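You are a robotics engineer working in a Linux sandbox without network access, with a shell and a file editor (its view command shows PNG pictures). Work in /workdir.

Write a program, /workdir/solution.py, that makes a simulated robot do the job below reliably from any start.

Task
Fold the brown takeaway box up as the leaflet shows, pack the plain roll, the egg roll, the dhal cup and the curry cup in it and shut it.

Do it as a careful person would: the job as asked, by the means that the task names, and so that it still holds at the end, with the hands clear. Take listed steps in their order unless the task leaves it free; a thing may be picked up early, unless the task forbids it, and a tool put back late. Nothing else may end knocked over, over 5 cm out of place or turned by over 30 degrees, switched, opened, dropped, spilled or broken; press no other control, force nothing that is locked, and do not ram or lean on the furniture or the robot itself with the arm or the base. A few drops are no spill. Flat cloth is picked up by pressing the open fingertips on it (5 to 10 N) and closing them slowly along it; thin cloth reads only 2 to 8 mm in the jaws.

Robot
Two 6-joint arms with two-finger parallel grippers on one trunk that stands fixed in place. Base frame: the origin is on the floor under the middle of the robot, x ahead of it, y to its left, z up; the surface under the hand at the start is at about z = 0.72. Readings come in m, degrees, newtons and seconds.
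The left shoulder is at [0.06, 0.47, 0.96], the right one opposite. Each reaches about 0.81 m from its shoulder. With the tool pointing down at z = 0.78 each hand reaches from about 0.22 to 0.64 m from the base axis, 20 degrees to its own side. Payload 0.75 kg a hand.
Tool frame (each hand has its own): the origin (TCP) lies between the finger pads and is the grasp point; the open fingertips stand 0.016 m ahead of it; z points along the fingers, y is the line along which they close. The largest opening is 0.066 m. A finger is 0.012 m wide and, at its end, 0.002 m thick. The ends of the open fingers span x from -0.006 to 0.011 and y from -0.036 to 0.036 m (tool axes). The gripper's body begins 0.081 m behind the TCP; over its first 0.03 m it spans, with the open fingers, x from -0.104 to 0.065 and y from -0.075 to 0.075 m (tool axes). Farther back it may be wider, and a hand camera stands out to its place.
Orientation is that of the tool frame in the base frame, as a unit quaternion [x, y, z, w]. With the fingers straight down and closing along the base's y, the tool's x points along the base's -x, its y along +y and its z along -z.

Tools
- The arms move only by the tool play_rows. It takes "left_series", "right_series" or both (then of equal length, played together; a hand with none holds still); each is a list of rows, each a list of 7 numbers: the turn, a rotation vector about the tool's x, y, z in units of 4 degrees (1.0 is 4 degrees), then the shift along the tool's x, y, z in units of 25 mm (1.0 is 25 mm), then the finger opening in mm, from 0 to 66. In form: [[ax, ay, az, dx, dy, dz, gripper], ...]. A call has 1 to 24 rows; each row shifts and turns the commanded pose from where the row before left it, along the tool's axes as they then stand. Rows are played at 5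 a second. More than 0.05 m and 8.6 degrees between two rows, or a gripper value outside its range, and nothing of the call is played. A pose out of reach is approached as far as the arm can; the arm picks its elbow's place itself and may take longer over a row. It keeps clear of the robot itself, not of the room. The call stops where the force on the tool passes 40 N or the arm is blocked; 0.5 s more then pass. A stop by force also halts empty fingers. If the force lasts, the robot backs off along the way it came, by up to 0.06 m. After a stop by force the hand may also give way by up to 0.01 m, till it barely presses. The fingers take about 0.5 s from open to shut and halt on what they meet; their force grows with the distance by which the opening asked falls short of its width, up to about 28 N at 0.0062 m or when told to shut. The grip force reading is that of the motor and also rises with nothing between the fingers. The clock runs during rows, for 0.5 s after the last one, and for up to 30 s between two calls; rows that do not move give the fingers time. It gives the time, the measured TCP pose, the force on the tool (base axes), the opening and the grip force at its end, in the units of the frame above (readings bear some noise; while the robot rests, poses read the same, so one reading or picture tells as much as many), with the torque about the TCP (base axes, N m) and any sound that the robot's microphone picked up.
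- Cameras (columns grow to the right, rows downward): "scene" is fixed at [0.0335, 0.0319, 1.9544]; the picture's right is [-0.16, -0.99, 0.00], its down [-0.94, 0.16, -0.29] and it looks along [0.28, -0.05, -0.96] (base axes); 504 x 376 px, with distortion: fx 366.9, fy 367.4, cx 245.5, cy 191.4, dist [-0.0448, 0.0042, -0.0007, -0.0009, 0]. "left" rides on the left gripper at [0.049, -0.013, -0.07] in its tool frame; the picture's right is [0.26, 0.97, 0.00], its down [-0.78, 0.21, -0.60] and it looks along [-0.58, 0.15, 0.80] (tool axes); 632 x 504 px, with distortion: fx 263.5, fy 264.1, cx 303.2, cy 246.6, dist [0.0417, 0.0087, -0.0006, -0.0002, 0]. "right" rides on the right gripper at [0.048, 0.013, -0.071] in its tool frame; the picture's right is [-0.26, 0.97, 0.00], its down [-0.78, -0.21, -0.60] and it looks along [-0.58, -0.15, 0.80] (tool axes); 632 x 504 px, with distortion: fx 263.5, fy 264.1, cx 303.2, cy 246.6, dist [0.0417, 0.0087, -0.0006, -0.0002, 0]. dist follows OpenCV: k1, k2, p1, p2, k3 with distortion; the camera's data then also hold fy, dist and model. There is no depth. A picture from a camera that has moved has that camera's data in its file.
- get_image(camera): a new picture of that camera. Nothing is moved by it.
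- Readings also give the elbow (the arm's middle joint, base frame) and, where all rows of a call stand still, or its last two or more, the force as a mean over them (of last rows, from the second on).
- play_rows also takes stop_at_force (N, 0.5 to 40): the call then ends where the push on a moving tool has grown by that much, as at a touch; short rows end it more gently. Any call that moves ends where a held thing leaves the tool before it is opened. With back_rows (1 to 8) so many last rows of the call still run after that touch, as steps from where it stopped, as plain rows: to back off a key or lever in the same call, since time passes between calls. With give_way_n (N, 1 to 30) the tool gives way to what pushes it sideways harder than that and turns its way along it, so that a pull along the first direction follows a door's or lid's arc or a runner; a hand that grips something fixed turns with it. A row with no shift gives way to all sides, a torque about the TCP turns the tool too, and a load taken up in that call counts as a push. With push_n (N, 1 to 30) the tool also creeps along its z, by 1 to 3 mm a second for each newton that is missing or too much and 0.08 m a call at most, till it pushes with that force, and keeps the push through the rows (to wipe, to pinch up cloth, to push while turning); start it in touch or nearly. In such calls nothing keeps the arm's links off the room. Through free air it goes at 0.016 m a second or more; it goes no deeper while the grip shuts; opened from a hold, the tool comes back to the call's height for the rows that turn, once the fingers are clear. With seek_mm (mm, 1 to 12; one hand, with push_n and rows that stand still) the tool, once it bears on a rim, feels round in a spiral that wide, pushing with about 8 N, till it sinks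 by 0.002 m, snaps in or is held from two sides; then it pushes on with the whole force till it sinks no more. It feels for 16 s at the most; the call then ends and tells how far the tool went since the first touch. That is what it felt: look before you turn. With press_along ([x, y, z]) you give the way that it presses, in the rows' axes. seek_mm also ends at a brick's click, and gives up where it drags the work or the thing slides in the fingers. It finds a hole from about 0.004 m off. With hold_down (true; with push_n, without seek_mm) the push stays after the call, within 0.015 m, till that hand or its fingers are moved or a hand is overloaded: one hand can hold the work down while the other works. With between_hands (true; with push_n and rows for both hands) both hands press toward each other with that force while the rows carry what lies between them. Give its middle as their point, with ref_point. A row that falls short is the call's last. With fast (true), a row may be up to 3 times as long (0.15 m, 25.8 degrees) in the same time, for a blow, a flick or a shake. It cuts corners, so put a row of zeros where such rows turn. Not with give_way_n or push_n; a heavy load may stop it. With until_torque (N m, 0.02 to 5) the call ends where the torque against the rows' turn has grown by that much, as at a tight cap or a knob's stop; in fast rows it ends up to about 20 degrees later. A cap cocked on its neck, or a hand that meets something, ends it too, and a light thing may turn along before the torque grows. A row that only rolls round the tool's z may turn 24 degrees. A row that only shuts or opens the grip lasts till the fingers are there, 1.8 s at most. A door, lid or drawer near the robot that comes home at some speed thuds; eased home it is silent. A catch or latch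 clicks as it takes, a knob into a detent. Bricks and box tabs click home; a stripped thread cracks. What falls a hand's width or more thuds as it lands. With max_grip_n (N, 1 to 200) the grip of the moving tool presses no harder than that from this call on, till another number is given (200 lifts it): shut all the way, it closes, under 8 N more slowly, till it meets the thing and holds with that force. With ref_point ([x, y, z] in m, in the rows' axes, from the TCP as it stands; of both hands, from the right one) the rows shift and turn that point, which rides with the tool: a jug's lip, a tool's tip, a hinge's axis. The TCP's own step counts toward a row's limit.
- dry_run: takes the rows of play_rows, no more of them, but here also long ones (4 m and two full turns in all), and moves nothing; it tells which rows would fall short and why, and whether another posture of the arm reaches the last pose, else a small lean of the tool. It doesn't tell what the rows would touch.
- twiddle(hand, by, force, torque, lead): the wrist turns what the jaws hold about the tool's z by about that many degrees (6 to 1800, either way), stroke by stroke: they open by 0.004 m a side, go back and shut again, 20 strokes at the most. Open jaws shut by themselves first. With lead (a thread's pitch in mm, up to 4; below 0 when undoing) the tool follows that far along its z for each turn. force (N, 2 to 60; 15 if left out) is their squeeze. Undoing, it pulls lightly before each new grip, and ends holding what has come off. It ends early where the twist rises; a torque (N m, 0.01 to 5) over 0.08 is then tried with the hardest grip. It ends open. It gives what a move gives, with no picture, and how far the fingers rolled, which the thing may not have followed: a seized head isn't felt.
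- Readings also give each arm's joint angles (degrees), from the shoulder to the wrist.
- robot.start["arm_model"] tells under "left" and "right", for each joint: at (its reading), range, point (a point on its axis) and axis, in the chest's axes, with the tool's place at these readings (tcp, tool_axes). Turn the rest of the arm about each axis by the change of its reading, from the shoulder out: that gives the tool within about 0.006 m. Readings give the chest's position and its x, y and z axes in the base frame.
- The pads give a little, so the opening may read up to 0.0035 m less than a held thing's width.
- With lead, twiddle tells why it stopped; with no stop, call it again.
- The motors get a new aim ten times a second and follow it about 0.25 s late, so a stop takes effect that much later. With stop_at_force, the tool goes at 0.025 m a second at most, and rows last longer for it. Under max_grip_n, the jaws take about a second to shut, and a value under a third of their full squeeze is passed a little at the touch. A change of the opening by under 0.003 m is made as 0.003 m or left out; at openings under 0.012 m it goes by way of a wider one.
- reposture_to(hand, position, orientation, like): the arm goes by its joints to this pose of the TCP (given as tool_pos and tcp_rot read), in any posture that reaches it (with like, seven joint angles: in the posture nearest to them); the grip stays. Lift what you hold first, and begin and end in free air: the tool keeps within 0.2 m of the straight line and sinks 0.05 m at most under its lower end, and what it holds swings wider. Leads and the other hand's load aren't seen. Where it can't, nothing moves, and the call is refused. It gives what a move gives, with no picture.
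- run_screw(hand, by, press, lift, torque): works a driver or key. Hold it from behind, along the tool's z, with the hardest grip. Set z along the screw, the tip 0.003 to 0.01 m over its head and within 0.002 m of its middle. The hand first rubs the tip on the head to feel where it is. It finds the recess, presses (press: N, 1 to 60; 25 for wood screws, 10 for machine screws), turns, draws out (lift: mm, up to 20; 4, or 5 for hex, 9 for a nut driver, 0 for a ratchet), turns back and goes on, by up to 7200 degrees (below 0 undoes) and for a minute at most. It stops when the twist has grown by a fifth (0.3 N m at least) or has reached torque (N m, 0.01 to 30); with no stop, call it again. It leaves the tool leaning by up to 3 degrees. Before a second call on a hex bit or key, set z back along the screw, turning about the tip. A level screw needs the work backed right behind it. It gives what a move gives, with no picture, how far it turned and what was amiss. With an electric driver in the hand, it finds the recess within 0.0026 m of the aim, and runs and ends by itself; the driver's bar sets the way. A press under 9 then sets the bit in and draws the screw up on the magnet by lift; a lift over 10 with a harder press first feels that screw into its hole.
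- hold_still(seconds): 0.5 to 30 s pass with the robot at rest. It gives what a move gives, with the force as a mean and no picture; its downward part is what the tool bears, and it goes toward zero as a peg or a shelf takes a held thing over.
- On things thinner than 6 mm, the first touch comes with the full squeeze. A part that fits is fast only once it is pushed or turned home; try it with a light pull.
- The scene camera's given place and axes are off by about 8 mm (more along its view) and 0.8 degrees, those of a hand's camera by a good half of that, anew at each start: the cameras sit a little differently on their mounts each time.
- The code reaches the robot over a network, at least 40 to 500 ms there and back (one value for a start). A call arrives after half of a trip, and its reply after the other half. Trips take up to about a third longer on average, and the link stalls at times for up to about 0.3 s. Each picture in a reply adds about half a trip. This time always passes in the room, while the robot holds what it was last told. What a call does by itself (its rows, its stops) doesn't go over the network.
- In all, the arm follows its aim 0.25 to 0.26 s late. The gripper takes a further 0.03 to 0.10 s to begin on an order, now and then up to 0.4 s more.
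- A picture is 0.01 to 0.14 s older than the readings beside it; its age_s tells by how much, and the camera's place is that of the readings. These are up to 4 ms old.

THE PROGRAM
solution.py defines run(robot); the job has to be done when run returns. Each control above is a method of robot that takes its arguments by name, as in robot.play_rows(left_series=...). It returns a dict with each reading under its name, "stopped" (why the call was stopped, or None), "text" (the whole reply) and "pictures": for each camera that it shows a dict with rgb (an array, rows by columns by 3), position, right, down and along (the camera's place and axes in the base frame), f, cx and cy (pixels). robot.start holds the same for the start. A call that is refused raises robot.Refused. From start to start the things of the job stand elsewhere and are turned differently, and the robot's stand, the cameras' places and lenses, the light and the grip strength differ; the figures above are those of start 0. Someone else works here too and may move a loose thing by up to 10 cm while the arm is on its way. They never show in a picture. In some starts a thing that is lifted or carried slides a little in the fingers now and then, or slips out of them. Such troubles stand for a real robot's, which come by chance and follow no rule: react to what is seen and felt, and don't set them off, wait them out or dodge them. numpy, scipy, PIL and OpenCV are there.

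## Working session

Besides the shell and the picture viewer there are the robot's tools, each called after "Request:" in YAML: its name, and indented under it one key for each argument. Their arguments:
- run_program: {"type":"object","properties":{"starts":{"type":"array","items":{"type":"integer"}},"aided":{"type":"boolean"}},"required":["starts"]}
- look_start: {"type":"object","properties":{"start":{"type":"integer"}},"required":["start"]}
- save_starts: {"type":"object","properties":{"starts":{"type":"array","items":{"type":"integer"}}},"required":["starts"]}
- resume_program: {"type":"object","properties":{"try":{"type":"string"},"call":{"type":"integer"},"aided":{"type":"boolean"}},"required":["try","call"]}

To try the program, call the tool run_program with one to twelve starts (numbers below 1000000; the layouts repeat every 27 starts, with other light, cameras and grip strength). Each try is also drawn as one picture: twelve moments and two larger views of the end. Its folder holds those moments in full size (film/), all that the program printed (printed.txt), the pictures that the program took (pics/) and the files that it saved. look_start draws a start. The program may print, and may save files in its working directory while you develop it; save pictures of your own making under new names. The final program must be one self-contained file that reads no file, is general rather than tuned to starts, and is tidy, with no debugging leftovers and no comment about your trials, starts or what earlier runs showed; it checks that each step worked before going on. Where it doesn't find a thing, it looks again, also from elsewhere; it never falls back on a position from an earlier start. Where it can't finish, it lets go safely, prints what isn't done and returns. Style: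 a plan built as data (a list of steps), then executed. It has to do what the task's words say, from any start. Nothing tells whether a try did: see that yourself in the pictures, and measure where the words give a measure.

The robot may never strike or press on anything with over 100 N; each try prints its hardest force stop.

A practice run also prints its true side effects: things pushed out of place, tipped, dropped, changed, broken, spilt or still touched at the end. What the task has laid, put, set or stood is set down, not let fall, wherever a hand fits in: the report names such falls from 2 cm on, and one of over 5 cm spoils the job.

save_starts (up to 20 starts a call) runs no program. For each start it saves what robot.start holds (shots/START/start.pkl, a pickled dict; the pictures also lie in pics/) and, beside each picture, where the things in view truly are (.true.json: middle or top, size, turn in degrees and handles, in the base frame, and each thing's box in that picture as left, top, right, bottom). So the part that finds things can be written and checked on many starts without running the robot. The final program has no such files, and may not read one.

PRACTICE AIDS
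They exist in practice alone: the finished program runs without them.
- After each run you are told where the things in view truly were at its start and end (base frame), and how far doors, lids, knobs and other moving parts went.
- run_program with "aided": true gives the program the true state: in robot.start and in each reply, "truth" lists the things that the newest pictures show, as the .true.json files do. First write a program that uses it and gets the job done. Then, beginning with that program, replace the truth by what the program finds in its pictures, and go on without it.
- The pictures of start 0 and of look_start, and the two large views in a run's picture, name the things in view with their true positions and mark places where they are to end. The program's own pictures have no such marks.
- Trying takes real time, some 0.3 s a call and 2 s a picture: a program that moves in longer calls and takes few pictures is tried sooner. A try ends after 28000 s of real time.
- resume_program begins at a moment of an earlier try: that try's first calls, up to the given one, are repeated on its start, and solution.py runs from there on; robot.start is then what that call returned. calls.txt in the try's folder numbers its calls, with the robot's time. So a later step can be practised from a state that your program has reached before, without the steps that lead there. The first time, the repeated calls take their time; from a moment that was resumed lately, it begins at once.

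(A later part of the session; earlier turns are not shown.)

```bash
cd /workdir && cat src/e_find.py src/e_world.py
```

```text
# ---------------------------------------------------------------- finding things by their colours

# Colours are warmth and redness beyond those of the table.
WHITE, BROWN, CRUST, YELLOW, RED = (-0.01, 0.0), (0.16, 0.04), (0.205, 0.06), (0.45, 0.07), (0.19, 0.15)
FOOD = {"plain roll": WHITE, "egg roll": YELLOW, "dhal cup": CRUST, "curry cup": RED}
ROLL, CUP = np.array([0.042, 0.115, 0.027]), np.array([0.051, 0.051, 0.028])
FARTHEST = 0.67  # no hand reaches things that lie farther ahead


def grid(xs, ys):
    return np.stack(np.meshgrid(xs, ys, indexing="ij"), axis=-1)


def food_marks(name, ground):
    """Points of a thing on ground of that colour, the colours they may show, and their weight. A roll lies along y."""
    x, y = grid(*[np.arange(-0.068, 0.0681, 0.002)] * 2).reshape(-1, 2).T
    if "cup" in name:
        r, points = np.hypot(x, y), np.c_[x, y, np.full(len(x), CUP[2])]
        return [(points[r < 0.0175], [WHITE], 0.3), (points[(r > 0.0185) & (r < 0.0252)], [FOOD[name]], 0.5),
                (points[(r > 0.028) & (r < 0.035)], [ground, BROWN] + [CRUST] * (ground == BROWN), 0.2)]
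    points = np.c_[x, y, ROLL[2] / 2 * (1 + np.sqrt(np.maximum(0, 1 - (x / 0.021) ** 2 - (y / 0.0575) ** 8)))]
    beyond = np.maximum(np.abs(x) - 0.021, np.abs(y) - 0.0575)
    lettered = (np.abs(x) < 0.007) & (np.abs(y) < 0.018)
    return [(points[(beyond < 0) & (np.abs(y) < 0.025) & ~lettered], [FOOD[name]], 0.3),
            (points[(beyond < -0.001) & (y > 0.027)], [CRUST], 0.225),
            (points[(beyond < -0.001) & (y < -0.027)], [CRUST], 0.225),
            (points[(beyond > 0.002) & (beyond < 0.009)], [ground], 0.25)]


def box_marks(angles, eye):
    """The same for the box at these fold angles; the eye is given in the box's frame."""
    frames, flat = panel_frames(angles), grid(np.arange(-0.15, 0.15, 0.005),
                                              np.arange(-0.2, 0.34, 0.005)).reshape(-1, 2)
    flat = np.c_[flat, np.zeros(len(flat))]
    card = np.vstack([apply(frames[name], flat[covers(name, flat[:, :2])]) for name in PANELS])
    around = np.vstack([posed(frames, EDGE_PANEL, EDGE_POINT + EDGE_OUT * step) for step in (0.006, 0.012, 0.018)])
    return [(card, [BROWN], 0.5), (around[np.isinf(first_hit(frames, eye, around - eye))], [WHITE], 0.5)]


class TopView:
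    """A square of the table in a picture, as seen from above, with a margin around it."""

    def __init__(self, picture, eye, centre, reach, step=0.0025, height=0.0, margin=0.0):
        self.picture, self.eye, self.step, self.level = picture, eye, step, TABLE + height
        steps = np.arange(-reach - margin, reach + margin + 1e-6, step)
        self.places = grid(centre[0] + steps, centre[1] + steps)
        self.beyond = np.abs(grid(steps, steps)).max(axis=2) > reach
        self.pixels, self.shown = self.trace(self.places)
        colours, self.bright = np.dstack([picture.warmth, picture.redness]), None
        self.colours = colours - np.float32(self.tint(colours))

    def tint(self, colours):
        """The table's colour in that picture of this camera which showed most of it."""
        pixels, shown = self.trace(grid(np.arange(0.3, 0.7, 0.005), np.arange(-0.22, 0.55, 0.005)))
        seen = sample(colours, pixels)[shown]
        if len(seen) > 10:
            low, high = np.percentile(seen[:, 0], (10, 40))
            self.picture.tints.append((len(seen), *np.median(seen[(seen[:, 0] >= low) & (seen[:, 0] <= high)], axis=0)))
        return max(self.picture.tints, default=(0, 0, 0))[1:]

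    def trace(self, places):
        """The pixels of these places, and which of them show."""
        points = apply(inverse(self.eye), np.dstack([places, np.full(places.shape[:2], self.level)]))
        pixels = self.picture.project(points)
        return pixels, self.picture.inside(pixels) & (points[..., 2] > 0.03) & (sample(self.picture.hidden,
                                                                                       pixels) < 0.01)

    def unlike(self, colours):
        """For each pixel of the picture, how far it is from these colours, from 0 to 1."""
        def far(colour):
            shade = 0 if self.bright is None or colour not in (BROWN, CRUST) else self.bright - (colour == CRUST)
            strength = np.clip(self.colours @ np.float32(colour) / np.dot(colour, colour), 1, 1.6)[..., None]
            return (((self.colours - strength * colour) / (max(0.14, colour[0] / 2.5),
                                                           0.08)) ** 2).sum(axis=2) + shade ** 2

        nearest = np.min([far(colour) for colour in colours], axis=0)
        return np.where(self.picture.hidden > 0, 0.5, np.minimum(nearest, 1)).astype(np.float32)

    def find(self, marks, yaws, floor=0.0):
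        """The frame at which the marks fit best, and their misfit from 0 to 1."""
        maps = [self.unlike(colours) for _, colours, _ in marks]
        flat = [np.where(self.shown, sample(image, self.pixels), 0.5).astype(np.float32) - 0.5 for image in maps]
        middle, eye = np.r_[self.places.mean(axis=(0, 1)), TABLE + floor], self.eye[:3, 3]
        half = int(max(np.linalg.norm(points, axis=1).max() for points, _, _ in marks) / self.step * 1.5)
        best = (np.inf,)
        for yaw in yaws:
            misfit = 1.0 * self.beyond
            for (points, _, weight), image in zip(marks, flat):
                rays = apply(on_table(*middle[:2], yaw, middle[2]), points) - eye
                cells = (eye + rays * (self.level - eye[2]) / rays[:, 2:] - middle)[:, :2] / self.step
                kernel = np.zeros((2 * half + 1, 2 * half + 1), np.float32)
                np.add.at(kernel,
                          tuple(np.clip(np.round(cells).astype(int) + half, 0, 2 * half).T), weight / len(points))
                misfit = misfit + cv2.filter2D(image, -1, kernel, borderType=cv2.BORDER_CONSTANT)
            best = min(best, (misfit.min(), *self.places.reshape(-1, 2)[misfit.argmin()], yaw))

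        def misfits(place):
            T = inverse(self.eye) @ on_table(*place, TABLE + floor)
            groups = [self.picture.project(apply(T, points)) for points, _, _ in marks]
            return [np.where(self.picture.inside(pixels), sample(image, pixels[None])[0], 0.5).mean()
                    for pixels, image in zip(groups, maps)]

        def misfit(place):
            return np.dot(misfits(place), [weight for _, _, weight in marks])

        place, moves = np.array(best[1:]), np.diag([1, 1, 1000 * (len(yaws) > 1)])
        for size in np.repeat([0.003, 0.0015, 0.0007, 0.0003], 4):
            place = min(place + size * np.vstack([np.zeros(3), moves, -moves]), key=misfit)
        return on_table(*place, TABLE + floor), max(misfit(place), max(misfits(place)) - 0.35)


def labelled(picture, eye, name, T):
    """Whether letters show where a thing's label would be, and a white label is brighter than the ground."""
    def shades(points):
        return sample(picture.grey, picture.project(apply(inverse(eye) @ T, points))[None])

    letters = grid(np.arange(-0.007, 0.0071, 0.001), np.arange(-0.014, 0.0141, 0.001)).reshape(-1, 2)
    ink, paper = np.percentile(shades(np.c_[letters, np.full(len(letters), ROLL[2])]), (10, 90))
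    label, *_, ground = [np.median(shades(points)) for points, _, _ in food_marks(name, WHITE)]
    return ink < 0.85 * paper and (name == "egg roll" or label > 1.08 * ground)


def find_food(picture, eye, name, centre, reach, box):
    """Where a thing shows best that near a place, on the table or in the box, and its misfit."""
    view, yaws = TopView(picture, eye, centre, reach, height=0.022, margin=0.07), range(0, 180,
                                                                                        10) if "roll" in name else [0]
    outside = (np.abs((view.places - box[:2, 3]) @ box[:2, :2]) - (HALF_WIDTH, HALF_DEPTH)).max(axis=2)
    beyond, found = view.beyond | (view.places[..., 0] > FARTHEST), [(box, 1.0)]

    def search(barred, ground, floor):
        view.beyond = beyond | barred
        for _ in range(3):
            if view.beyond.all():
                return
            T, misfit = view.find(food_marks(name, ground), yaws, floor)
            plain = not labelled(picture, eye, name, T)
            found.append((T, misfit + 0.15 * plain))
            if misfit > 0.3 or not plain:
                return
            view.beyond |= np.linalg.norm(view.places - T[:2, 3], axis=2) < 0.03

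    search(outside < 0.015, WHITE, 0.0)
    inside = view.shown & (outside < -0.01)
    if inside.any():  # in the box, crust differs from card only by its brightness
        dim = np.percentile(sample(picture.grey, view.pixels)[inside], 25)
        view.bright = np.clip(np.log((picture.grey + 5) / (dim + 5)) / 0.4 - 0.5, 0, 1)
        search(outside > -0.015, BROWN, CARD)
    return min(found, key=lambda fit: fit[1])


def near_edge(picture, eye):
    """How far ahead of the robot the table begins."""
    view = TopView(picture, eye, (0.42, 0.2), 0.235)
    shade = np.log(sample(picture.grey, view.pixels) + 10)
    bare = view.shown & (sample(view.colours[..., 0], view.pixels) < 0.08)
    steps = (np.clip((shade[6:] - shade[:-6]) / 0.15, 0, 1) * bare[6:]).sum(axis=1) / (bare[6:].sum(axis=1) + 20)
    steps = steps[:len(steps) // 2]
    return view.places[3 + np.flatnonzero(steps > 0.7 * steps.max())[-1], 0, 0] - 0.005


# ---------------------------------------------------------------- what is believed about the arms and the box

FAIR_MATCH, GOOD_MATCH, SURE_MATCH = 0.55, 0.7, 0.84  # shares of the outline that have to show
UNSURE = 5.0  # a crease whose angle is in doubt by more degrees is sought anew
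OFFSETS = {"left": slice(0, 6), "right": slice(6, 12), "scene": slice(12, 18)}
BOX, FOLDS, UNKNOWNS = slice(18, 24), slice(24, 24 + len(CREASES)), 24 + len(CREASES)


class Belief:
    """A Kalman filter over the joints' true offsets, the scene camera's, the box's place and its fold angles."""

    def __init__(self):
        self.x = np.zeros(UNKNOWNS)
        joints = np.radians([2.0, 1.0, 1.0, 3.5, 2.5, 3.0])
        self.P = np.diag(np.r_[joints, joints, 0.006, 0.006, 0.01, np.radians([0.7] * 3),
                               0.02, 0.02, 0.001, 0.002, 0.002, 0.1, [0.002] * len(CREASES)] ** 2)
        self.mounts, self.held = {}, np.zeros(len(CREASES), bool)

    def box(self, x=None):
        six = (self.x if x is None else x)[BOX]
        return frame(rotation(UP * six[5]) @ rotation([six[3], six[4], 0]), six[:3] + UP * (TABLE + CARD / 2))

    def angles(self, x=None):
        return dict(zip(CREASES, np.degrees((self.x if x is None else x)[FOLDS])))

    def doubt(self, name):
        index = FOLDS.start + CREASES.index(name)
        return np.degrees(np.sqrt(self.P[index, index]))

    def forget(self, index, value, doubt):
        self.P[index, :] = self.P[:, index] = 0
        self.x[index], self.P[index, index] = value, doubt ** 2

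    def place_box(self, T, shift=0.01, degrees=3.0):
        for k, value, doubt in ((0, T[0, 3], shift), (1, T[1, 3], shift),
                                (5, np.radians(yaw_of(T)), np.radians(degrees))):
            self.forget(BOX.start + k, value, doubt)

    def unsettle(self, shift=0.008, degrees=2.5):
        """The box has been handled: it may have moved, and its bent creases with it."""
        creases = np.where(np.abs(self.x[FOLDS]) > 0.15, 0.035, 0.005) * ~self.held
        self.P[BOX.start:, BOX.start:] += np.diag(np.r_[shift, shift, 0, 0, 0, np.radians(degrees), creases] ** 2)

    def loosen(self, hand):
        """The offsets of an arm change a little with its posture."""
        self.P[OFFSETS[hand], OFFSETS[hand]] += np.diag(np.radians([0.1, 0.15, 0.15, 0.15, 0.15, 0.15]) ** 2)

    def expect(self, name, degrees, doubt=10.0):
        self.forget(FOLDS.start + CREASES.index(name), np.radians(degrees), np.radians(doubt))

    def lock(self, angles):
        """The tabs hold these creases from now on."""
        for name, degrees in angles.items():
            self.expect(name, degrees, 0.5)
            self.held[CREASES.index(name)] = True

    def tool(self, hand, q, x=None):
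        return links(hand, q + (self.x if x is None else x)[OFFSETS[hand]])[0]

    def eye(self, camera, picture, q, x=None):
        x = self.x if x is None else x
        if camera == "scene":
            return picture.pose @ nudge(x[OFFSETS[camera]])
        return self.tool(camera, q, x) @ self.mounts[camera]

    def feel(self, hand, q, local, height, doubt=0.0008):
        """Takes in that a point of the tool rests at a known height."""
        def level(x):
            return apply(self.tool(hand, q, x), local)[2]

        J = np.array([(level(self.x + step) - level(self.x)) / 1e-6 for step in np.eye(UNKNOWNS) * 1e-6])
        gain = self.P @ J / (J @ self.P @ J + doubt ** 2)
        self.x, self.P = self.x + gain * (height - level(self.x)), self.P - np.outer(gain, J @ self.P)

    def see_box(self, camera, picture, q, reach, least):
        """Fits the box to a picture, after seeking it that far around, and tells whether it fits."""
        angles, moved = self.angles(), {name: self.doubt(name) for name in CREASES if self.doubt(name) > UNSURE}
        unsure = HANGS_ON[EDGE_PANEL][:, [CREASES.index(name) for name in moved]].any(axis=1)
        fits = []
        for shift in [(0, 0)] + [(-1, 0), (1, 0), (0, -1), (0, 1)] * bool(moved and not reach):
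            sight = Sight(self, camera, picture, q)
            sight.x[BOX][:2] += 0.012 * np.array(shift)
            if reach:
                sight.seek(reach)
            sight.fit((15, 10, 5) if any(shift) else (30, 20, 10, 5), ~unsure)
            for name in moved:
                sight.scan(name)
            fits.append((sight.fit((10, 6, 3, 3), EDGE_PANEL >= 0) - 0.02 * any(shift), sight))
            if fits[0][0] > 0.95:
                break
        match, sight = max(fits, key=lambda fit: fit[0])
        if match > 0.3:
            strays = [name for name, held in zip(CREASES, self.held)
                      if not held and name not in moved and sight.strays(name)]
            match, sight = max([(match, sight)] + [sight.mended(name) for name in strays], key=lambda fit: fit[0])
        if match > least:
            self.x, self.P = sight.x[:UNKNOWNS], np.linalg.inv(sight.certainty)[:UNKNOWNS, :UNKNOWNS]
            for name, doubt in moved.items():
                if not sight.shows(name):
                    self.expect(name, angles[name], doubt)
        return match > least


class Sight:
    """The fit of a belief to one picture. Six more unknowns take up the camera's own small error."""

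    def __init__(self, belief, camera, picture, q):
        self.belief, self.camera, self.picture, self.q = belief, camera, picture, q
        jitter = np.r_[[0.0007] * 3, [0.002] * 3] * (0.1 if camera == "scene" else 1)
        self.prior = np.diag(np.r_[np.zeros(UNKNOWNS), jitter ** -2.0])
        self.prior[:UNKNOWNS, :UNKNOWNS] = np.linalg.inv(belief.P)
        self.expected = np.r_[belief.x, np.zeros(6)]
        self.x, self.certainty = self.expected.copy(), self.prior
        self.sought = self.matched = np.zeros(0, int)

    def view(self, x):
        return inverse(self.belief.eye(self.camera, self.picture, self.q, x) @ nudge(x[UNKNOWNS:])) @ self.belief.box(x)

    def outline(self, x, among):
        tucked = EDGE_TUCKED & self.belief.held.any()
        return Outline(self.picture, self.view(x), panel_frames(self.belief.angles(x)), among & ~tucked)

    def seek(self, reach):
        """Sets the box where the picture's colours put it."""
        box, eye = self.belief.box(), self.belief.eye(self.camera, self.picture, self.q)
        marks = box_marks(self.belief.angles(), apply(inverse(box), eye[:3, 3]))
        spread = 180 if self.camera == "scene" else 30
        view = TopView(self.picture, eye, box[:2, 3], reach, 0.005, margin=0.35)
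        found, _ = view.find(marks, yaw_of(box) + np.arange(-spread, spread, 5), CARD / 2)
        self.x[BOX.start + np.array([0, 1, 5])] = *found[:2, 3], np.radians(yaw_of(found))

    def scan(self, name):
        """Sets a crease to the angle at which the edges of what hangs on it show best."""
        k, steps = CREASES.index(name), np.arange(-2.5, 2.6, 0.5)
        expected, doubt = np.degrees([self.expected[FOLDS.start + k],
                                      np.diag(np.linalg.inv(self.prior))[FOLDS.start + k] ** 0.5])
        low, high = (-45, 103) if "ear" in name else (-4, 125)

        def merit(angle):
            self.x[FOLDS.start + k] = np.radians(angle)
            outline = self.outline(self.x, HANGS_ON[EDGE_PANEL, k])
            if len(outline.index) == 0:
                return 0.0
            shown = np.clip(outline.evidence(steps), 0, 1) * (1 - (steps / 5) ** 2)
            return (shown.max(axis=1) - 0.45).sum() - min(0.5 * ((angle - expected) / doubt) ** 2, 12)

        self.x[FOLDS.start + k] = np.radians(max(np.arange(low, min(high, expected + 25), 1.5), key=merit))

    def tally(self, name):
        """How many points of what hangs on a crease were sought and matched. Small panels count only from near by."""
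        distance = np.linalg.norm(apply(self.view(self.x) @ panel_frames(self.belief.angles())[name], crease(name)[0]))
        counts = distance < 0.22 or not name.endswith(("ear", "wing", "flap"))
        return [counts * HANGS_ON[EDGE_PANEL[index], CREASES.index(name)].sum()
                for index in (self.sought, self.matched)]

    def shows(self, name, share=0.55):
        """Whether enough was matched to tell a crease's angle."""
        sought, matched = self.tally(name)
        return matched >= max(5 if "ear" in name else 12, share * sought)

    def strays(self, name):
        """Whether what hangs on a crease is missing where it should show."""
        sought, matched = self.tally(name)
        return sought >= (8 if "ear" in name else 20) and matched < 0.45 * sought

    def mended(self, name):
        """The match and the fit with a crease sought anew; the match counts only where that is clearly better."""
        trial, k, P = copy.copy(self), FOLDS.start + CREASES.index(name), np.linalg.inv(self.prior)
        P[k, :] = P[:, k] = 0
        P[k, k] = np.radians(20) ** 2
        trial.x, trial.prior = self.x.copy(), np.linalg.inv(P)
        trial.scan(name)
        match = trial.fit((6, 3, 3), EDGE_PANEL >= 0)
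        return match * (trial.shows(name, 0.7) and len(trial.matched) >= len(self.matched) + 6), trial

    def fit(self, reaches, among):
        """Draws the outline onto the edges found within fewer and fewer pixels. Returns the share that matches."""
        picture = self.picture
        rigid = np.r_[OFFSETS[self.camera], BOX, UNKNOWNS:UNKNOWNS + 6]
        for reach in reaches:
            outline = self.outline(self.x, among & ((EDGE_PANEL != 0) | (reach < 6)))
            if len(outline.index) < 10:
                return 0.0
            steps = np.arange(-reach, reach + 0.1, 0.5)
            offset, strength = peak(outline.evidence(steps) * np.exp(-0.5 * (steps / reach) ** 2), steps)
            use = strength > 0.4
            if use.sum() < 10:
                return 0.0
            found, across = (outline.at + outline.across * offset[:, None])[use], outline.across[use]
            flat, index = outline.flat[use], outline.index[use]
            scale = max(0.6, reach / 5) * np.where(EDGE_CUT[index], 1, 1.6)
            for _ in range(3):
                x, V, frames = self.x, self.view(self.x), panel_frames(self.belief.angles(self.x))
                points = posed(frames, EDGE_PANEL[index], flat)
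                seen = apply(V, points)
                at = picture.project(seen)
                miss = ((at - found) * across).sum(axis=1)
                slope = np.stack([((picture.project(seen + step) - at) * across).sum(axis=1) / 1e-6
                                  for step in np.eye(3) * 1e-6], axis=1)
                J = np.zeros((len(miss), len(x)))
                for k in rigid:
                    J[:, k] = ((apply(self.view(x + 1e-6 * (np.arange(len(x)) == k)), points)
                                - seen) * slope).sum(axis=1) / 1e-6
                for k, name in enumerate(CREASES):
                    pivot, axis = crease(name)
                    swing = np.cross(frames[name][:3, :3] @ axis, points - apply(frames[name], pivot))
                    J[:, FOLDS.start + k] = (swing @ V[:3, :3].T * slope).sum(axis=1) * HANGS_ON[EDGE_PANEL[index], k]
                weight = 1 / (scale ** 2 + miss ** 2) / 4
                self.certainty = J.T @ (J * weight[:, None]) + self.prior
                self.x = x - np.linalg.solve(self.certainty, J.T @ (weight * miss) + self.prior @ (x - self.expected))
            self.sought, self.matched = outline.index, index[np.abs(miss) < 2.5 * scale]
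        return len(self.matched) / len(self.sought)
```

```bash
cd /workdir && cat src/f_rig.py; cat ed.py
```

```text
# ---------------------------------------------------------------- moving and looking

FRICTION = np.radians([0.35, 0.75, 0.43, 0.18, 0.18, 0.34])  # how far each joint trails its command
STIFFNESS = np.array([90.0, 300.0, 220.0, 30.0, 75.0, 15.0])  # N m per radian
OPEN, BENT_ELBOW = 0.066, np.radians(30)


class Trouble(Exception):
    """A step did not go as it should."""


class Stopped(Trouble):
    """The robot ended a move by itself."""


def line(A, B, step=0.03, degrees=7.0):
    """Frames from A (left out) to B."""
    six = gap(A, B)
    count = int(max(np.linalg.norm(six[:3]) / step, np.degrees(np.linalg.norm(six[3:])) / degrees)) + 1
    return [A @ nudge(six * (k + 1) / count) for k in range(count)]


def row(six, opening):
    """A step and an opening in the units of play_rows."""
    return np.r_[np.degrees(six[3:]) / 4, six[:3] / 0.025, np.clip(opening, 0, OPEN) * 1000].tolist()


def stopped_row(why):
    """The row in which a call was stopped."""
    found = re.search(r"row (\d+)", why)
    return int(found.group(1)) if found else 24


def tip_at(R, point, local=TIP):
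    """The tool's frame with these axes that puts a point of the tool on the given one."""
    return frame(R, np.asarray(point, float) - R @ local)


def raised(T, height):
    return frame(p=UP * height) @ T


def pointing(way, elevation):
    """Tool axes that point along a level way and this steeply down, with the camera underneath."""
    return tool_axes(way * np.cos(np.radians(elevation)) - UP * np.sin(np.radians(elevation)), np.cross(UP, way))


class Rig:
    """The robot, moved by where its tools truly are to be."""

    def __init__(self, robot):
        self.robot, self.reading, self.belief = robot, robot.start, Belief()
        self.opening = {hand: robot.start[hand + "_width"] for hand in HANDS}
        self.aim, self.sent, self.heading, self.sag = {}, {}, {}, {}
        self.food, self.edge, self.clicks, self.tints = {}, 0.0, 0, {}
        for hand in HANDS:
            self.take_stock(hand)

    def take_stock(self, hand):
        self.aim[hand], self.heading[hand], self.sag[hand] = self.joints(hand), np.zeros(6), np.radians([0, 0.4, -0.3,
                                                                                                         0, 0, 0])
        self.sent[hand] = links(hand, self.joints(hand))[0]

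    def joints(self, hand):
        return joints_of(self.reading, hand)

    def width(self, hand):
        return self.reading[hand + "_width"]

    def force(self, hand):
        return np.array(self.reading[hand + "_force"])

    def tool(self, hand):
        return self.belief.tool(hand, self.joints(hand))

    def aimed(self, hand):
        return self.belief.tool(hand, self.aim[hand])

    def solve(self, hand, poses, near=None):
        """Joint readings along these true poses, or None where one is out of reach."""
        offset = self.belief.x[OFFSETS[hand]]
        path = [self.aim[hand] if near is None else near]
        for T in poses:
            q = solve_joints(hand, T, path[-1] + offset)
            if q is None or joint_room(q - offset) < 1.5:
                return None
            path.append(q - offset)
        return path[1:]

    def course(self, hand, poses, opening=None, force=(0, 0, 0), at=TIP):
        """Stations through true poses, bearing on the point `at` of the tool with the force."""
        path = self.solve(hand, poses)
        if path is None:
            raise Trouble(f"the {hand} hand does not reach there")
        forces = np.broadcast_to(force, (len(poses), 3))
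        return self.stations(hand, path, opening,
                             [np.r_[F, np.cross(T[:3, :3] @ at, F)] for T, F in zip(poses, forces)])

    def stations(self, hand, path, opening=None, wrenches=None):
        """For each set of joint angles: these, the way the joints move, the pose to command and the opening."""
        openings = np.broadcast_to(self.opening[hand] if opening is None else opening, len(path))
        stations, last, heading = [], self.aim[hand], self.heading[hand]
        for k, q in enumerate(path):
            heading, last = np.clip(heading + (q - last) / np.radians(0.1), -1, 1), q
            give = 0 if wrenches is None else jacobian(hand, q).T @ wrenches[k] / STIFFNESS
            stations.append((q, heading, links(hand, q - self.sag[hand] + FRICTION * heading + give)[0], openings[k]))
        return stations

    def drive(self, courses, carrying=False, **options):
        """Plays equally long lists of stations, one list for each hand that moves."""
        done, total, slips = 0, len(next(iter(courses.values()))), 0
        while done < total:
            rows, owners, sent = {hand: [] for hand in courses}, [], dict(self.sent)
            for k in range(done, total):
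                count = max(len(line(sent[hand], course[k][2], 0.048, 8.4)) for hand, course in courses.items())
                if owners and len(owners) + count > 24:
                    break
                for hand, course in courses.items():
                    start, whole = sent[hand], gap(sent[hand], course[k][2])
                    for T in (start @ nudge(whole * (n + 1) / count) for n in range(count)):
                        six, sent[hand] = gap(sent[hand], T), T
                        rows[hand].append(row(six, course[k][3]))
                owners += [k] * count
            self.reading = self.robot.play_rows(**{hand + "_series": rows[hand] for hand in courses}, **options)
            self.clicks += self.reading["text"].count("click")
            why = self.reading["stopped"] or "".join(re.findall(r"out of reach.*", self.reading["text"]))
            if why:
                done, slips = owners[min(stopped_row(why), len(owners)) - 1], slips + 1
                for hand, course in courses.items():
                    self.take_stock(hand)
                    self.opening[hand] = course[done][3]
                if carrying or slips > 4 or "left the tool" not in why:
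                    raise Stopped(f"a move was stopped: {why}")
            else:
                done = owners[-1] + 1
                for hand, course in courses.items():
                    self.aim[hand], self.heading[hand], self.sent[hand], self.opening[hand] = course[done - 1]

    def play(self, hand, poses, opening=None, force=(0, 0, 0), at=TIP, **options):
        self.drive({hand: self.course(hand, poses, opening, force, at)}, **options)

    def follow(self, hand, path, opening=None, **options):
        self.drive({hand: self.stations(hand, path, opening)}, **options)

    def miss(self, hand):
        """How far the fingertips stand off their aim."""
        return apply(self.tool(hand), TIP) - apply(self.aimed(hand), TIP)

    def trim(self, hand):
        """Learns from a move through free air how far the joints come to rest off their aim."""
        error = self.joints(hand) - self.aim[hand]
        error = error * 0.75 / max(1, np.abs(error).max() / 0.06, np.linalg.norm(self.miss(hand)) / 0.014)
        self.aim[hand], self.sag[hand] = self.aim[hand] + error, self.sag[hand] + error

    def insist(self, hand, again, way, allowed):
        """Presses harder till the fingertips are that little short of their aim along a way. Tells whether they are."""
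        for _ in range(3):
            if -self.miss(hand) @ way < allowed or np.linalg.norm(self.force(hand)) > 25:
                break
            self.trim(hand)
            again()
        return -self.miss(hand) @ way < 2 * allowed

    def go(self, hand, T, opening=None, step=0.03, degrees=7.0, **options):
        self.play(hand, line(self.aimed(hand), T, step, degrees), opening, **options)

    def grip(self, hand, opening, rows=3, **options):
        self.follow(hand, [self.aim[hand]] * rows, opening, **options)

    def wait(self, seconds):
        self.reading = self.robot.hold_still(seconds=seconds)

    def posture(self, hand, poses):
        """The joints at the first of these poses from which all are reached with most room, and that room."""
        best, poses = (None, -1.0), poses[:1] + [T for A, B in zip(poses, poses[1:]) for T in line(A, B, 0.06, 12.0)]
        for roll in (-2.0, 2.0):
            path = self.solve(hand, poses, np.array([0, 0, np.pi / 2, 0, np.pi / 2, roll]))
            if path is not None and np.abs(np.diff(path, axis=0)).max(initial=0) < 0.8:
                best = max(best, (path[0], min(map(joint_room, path))), key=lambda option: option[1])
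        return best

    def choose(self, hand, options, poses):
        """The first of the options whose poses leave the joints good room, else the roomiest."""
        best = (None, 0.0)
        for option in options:
            room = self.posture(hand, poses(option))[1]
            if room > 10:
                return option
            best = max(best, (option, room), key=lambda pair: pair[1])
        if best[0] is None:
            raise Trouble(f"the {hand} hand does not reach there")
        return best[0]

    def travel(self, hand, T, opening=None, clear=0.13, **options):
        """Goes up, over and down to a pose; the fingertips pass this high over the table."""
        def above(T, share=1.0):
            return raised(T, share * max(0.0, TABLE + clear - apply(T, TIP)[2]))

        def lifted(q):
            """The way up from these joint angles, as far as it is needed and does not stretch the arm."""
            T = self.belief.tool(hand, q)
            for share in (1, 0.8, 0.6, 0.4, 0.2):
                path = self.solve(hand, line(T, above(T, share)), q)
                if path and path[-1][2] > min(q[2], BENT_ELBOW) - 0.01:
                    return path
            return [q]

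        q, _ = self.posture(hand, [above(T), T])
        if q is None:
            raise Trouble(f"the {hand} hand does not reach there")
        up = lifted(self.aim[hand])
        count = int(np.abs(q - up[-1]).max() / np.radians(6.5)) + 1
        path = up + [lifted(p)[-1]
                     for p in np.linspace(up[-1], q, count + 1)[1:]] + self.solve(hand, line(above(T), T), q)
        openings = np.full(len(path), self.opening[hand] if opening is None else opening)
        openings[:len(up)] = self.opening[hand]
        self.follow(hand, path, openings, **options)
        self.trim(hand)
        self.belief.loosen(hand)

    def park(self, hand):
        """Takes a hand to its own side, out of the scene camera's way."""
        place = tip_at(pointing(X_AXIS, 90), (0.33, np.sign(SHOULDERS[hand][1]) * 0.58, TABLE + 0.26))
        if np.linalg.norm(gap(self.aimed(hand), place)[:3]) > 0.06:
            self.travel(hand, place, OPEN, 0.24)

    def view(self, hand, target, options):
        """Turns a hand's camera on a point; an option is a level way to look, the tool's elevation and a distance."""
        def pose(option):
            way, elevation, distance = option
            return tip_at(pointing(unit(way), elevation), target,
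                          self.belief.mounts[hand][:3, 3] + distance * unit([-0.36, 0, 0.93]))

        self.travel(hand, pose(self.choose(hand, options, lambda option: [pose(option)])), OPEN, 0.16)

    def picture(self, camera):
        picture = Picture(self.robot.get_image(camera=camera)["pictures"][camera])
        picture.joints = None if camera == "scene" else self.joints(camera)
        picture.tints = self.tints.setdefault(camera, [])
        if camera in self.belief.mounts:
            picture.hide(finger_mask(picture, self.belief.mounts[camera], self.width(camera)))
        return picture

    def eye(self, camera, picture):
        return self.belief.eye(camera, picture, picture.joints)

    def glance(self, camera, moved=None, picture=None, reaches=(0.0,), least=GOOD_MATCH):
        """Fits the box to a picture and tells whether it fits; `moved` gives where worked creases should rest."""
        for name, angle in (moved or {}).items():
            doubt = 20 if abs(angle - self.belief.angles()[name]) > 6 else 7
            self.belief.expect(name, angle, max(self.belief.doubt(name), doubt))
        picture = picture or self.picture(camera)
        return any(self.belief.see_box(camera, picture, picture.joints, reach, least) for reach in reaches)

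    def look(self, camera, moved=None, picture=None, reach=0.0):
        if not self.glance(camera, moved, picture, (reach, 0.04), FAIR_MATCH):
            raise Trouble("the box does not show as it should")

    def review(self, moved=None, camera="left"):
        """Looks at the box after handling it; from higher up if it does not show well from where the hand is."""
        if self.opening[camera] < 0.055:
            self.grip(camera, OPEN)
        self.belief.unsettle()
        near = self.picture(camera)
        if not self.glance(camera, moved, near, least=SURE_MATCH) or any(self.belief.doubt(name) > 4
                                                                         for name in moved or ()):
            self.belief.unsettle(0.02, 8)
            self.overlook(camera)
            self.look(camera, reach=0.08)
            self.glance(camera, picture=near)

    def overlook(self, hand):
        middle = self.belief.box()[:3, 3]
        way = (middle - SHOULDERS[hand]) * (1, 1, 0)
        self.view(hand, middle, [(way, elevation, 0.33) for elevation in (95, 85, 75, 65, 55, 45)])
def sub(path, *pairs):
    path='/workdir/'+path; s=open(path).read()
    for a,b in zip(pairs[::2],pairs[1::2]):
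        assert s.count(a)>=1,(path,a)
        s=s.replace(a,b)
    open(path,'w').write(s)
```

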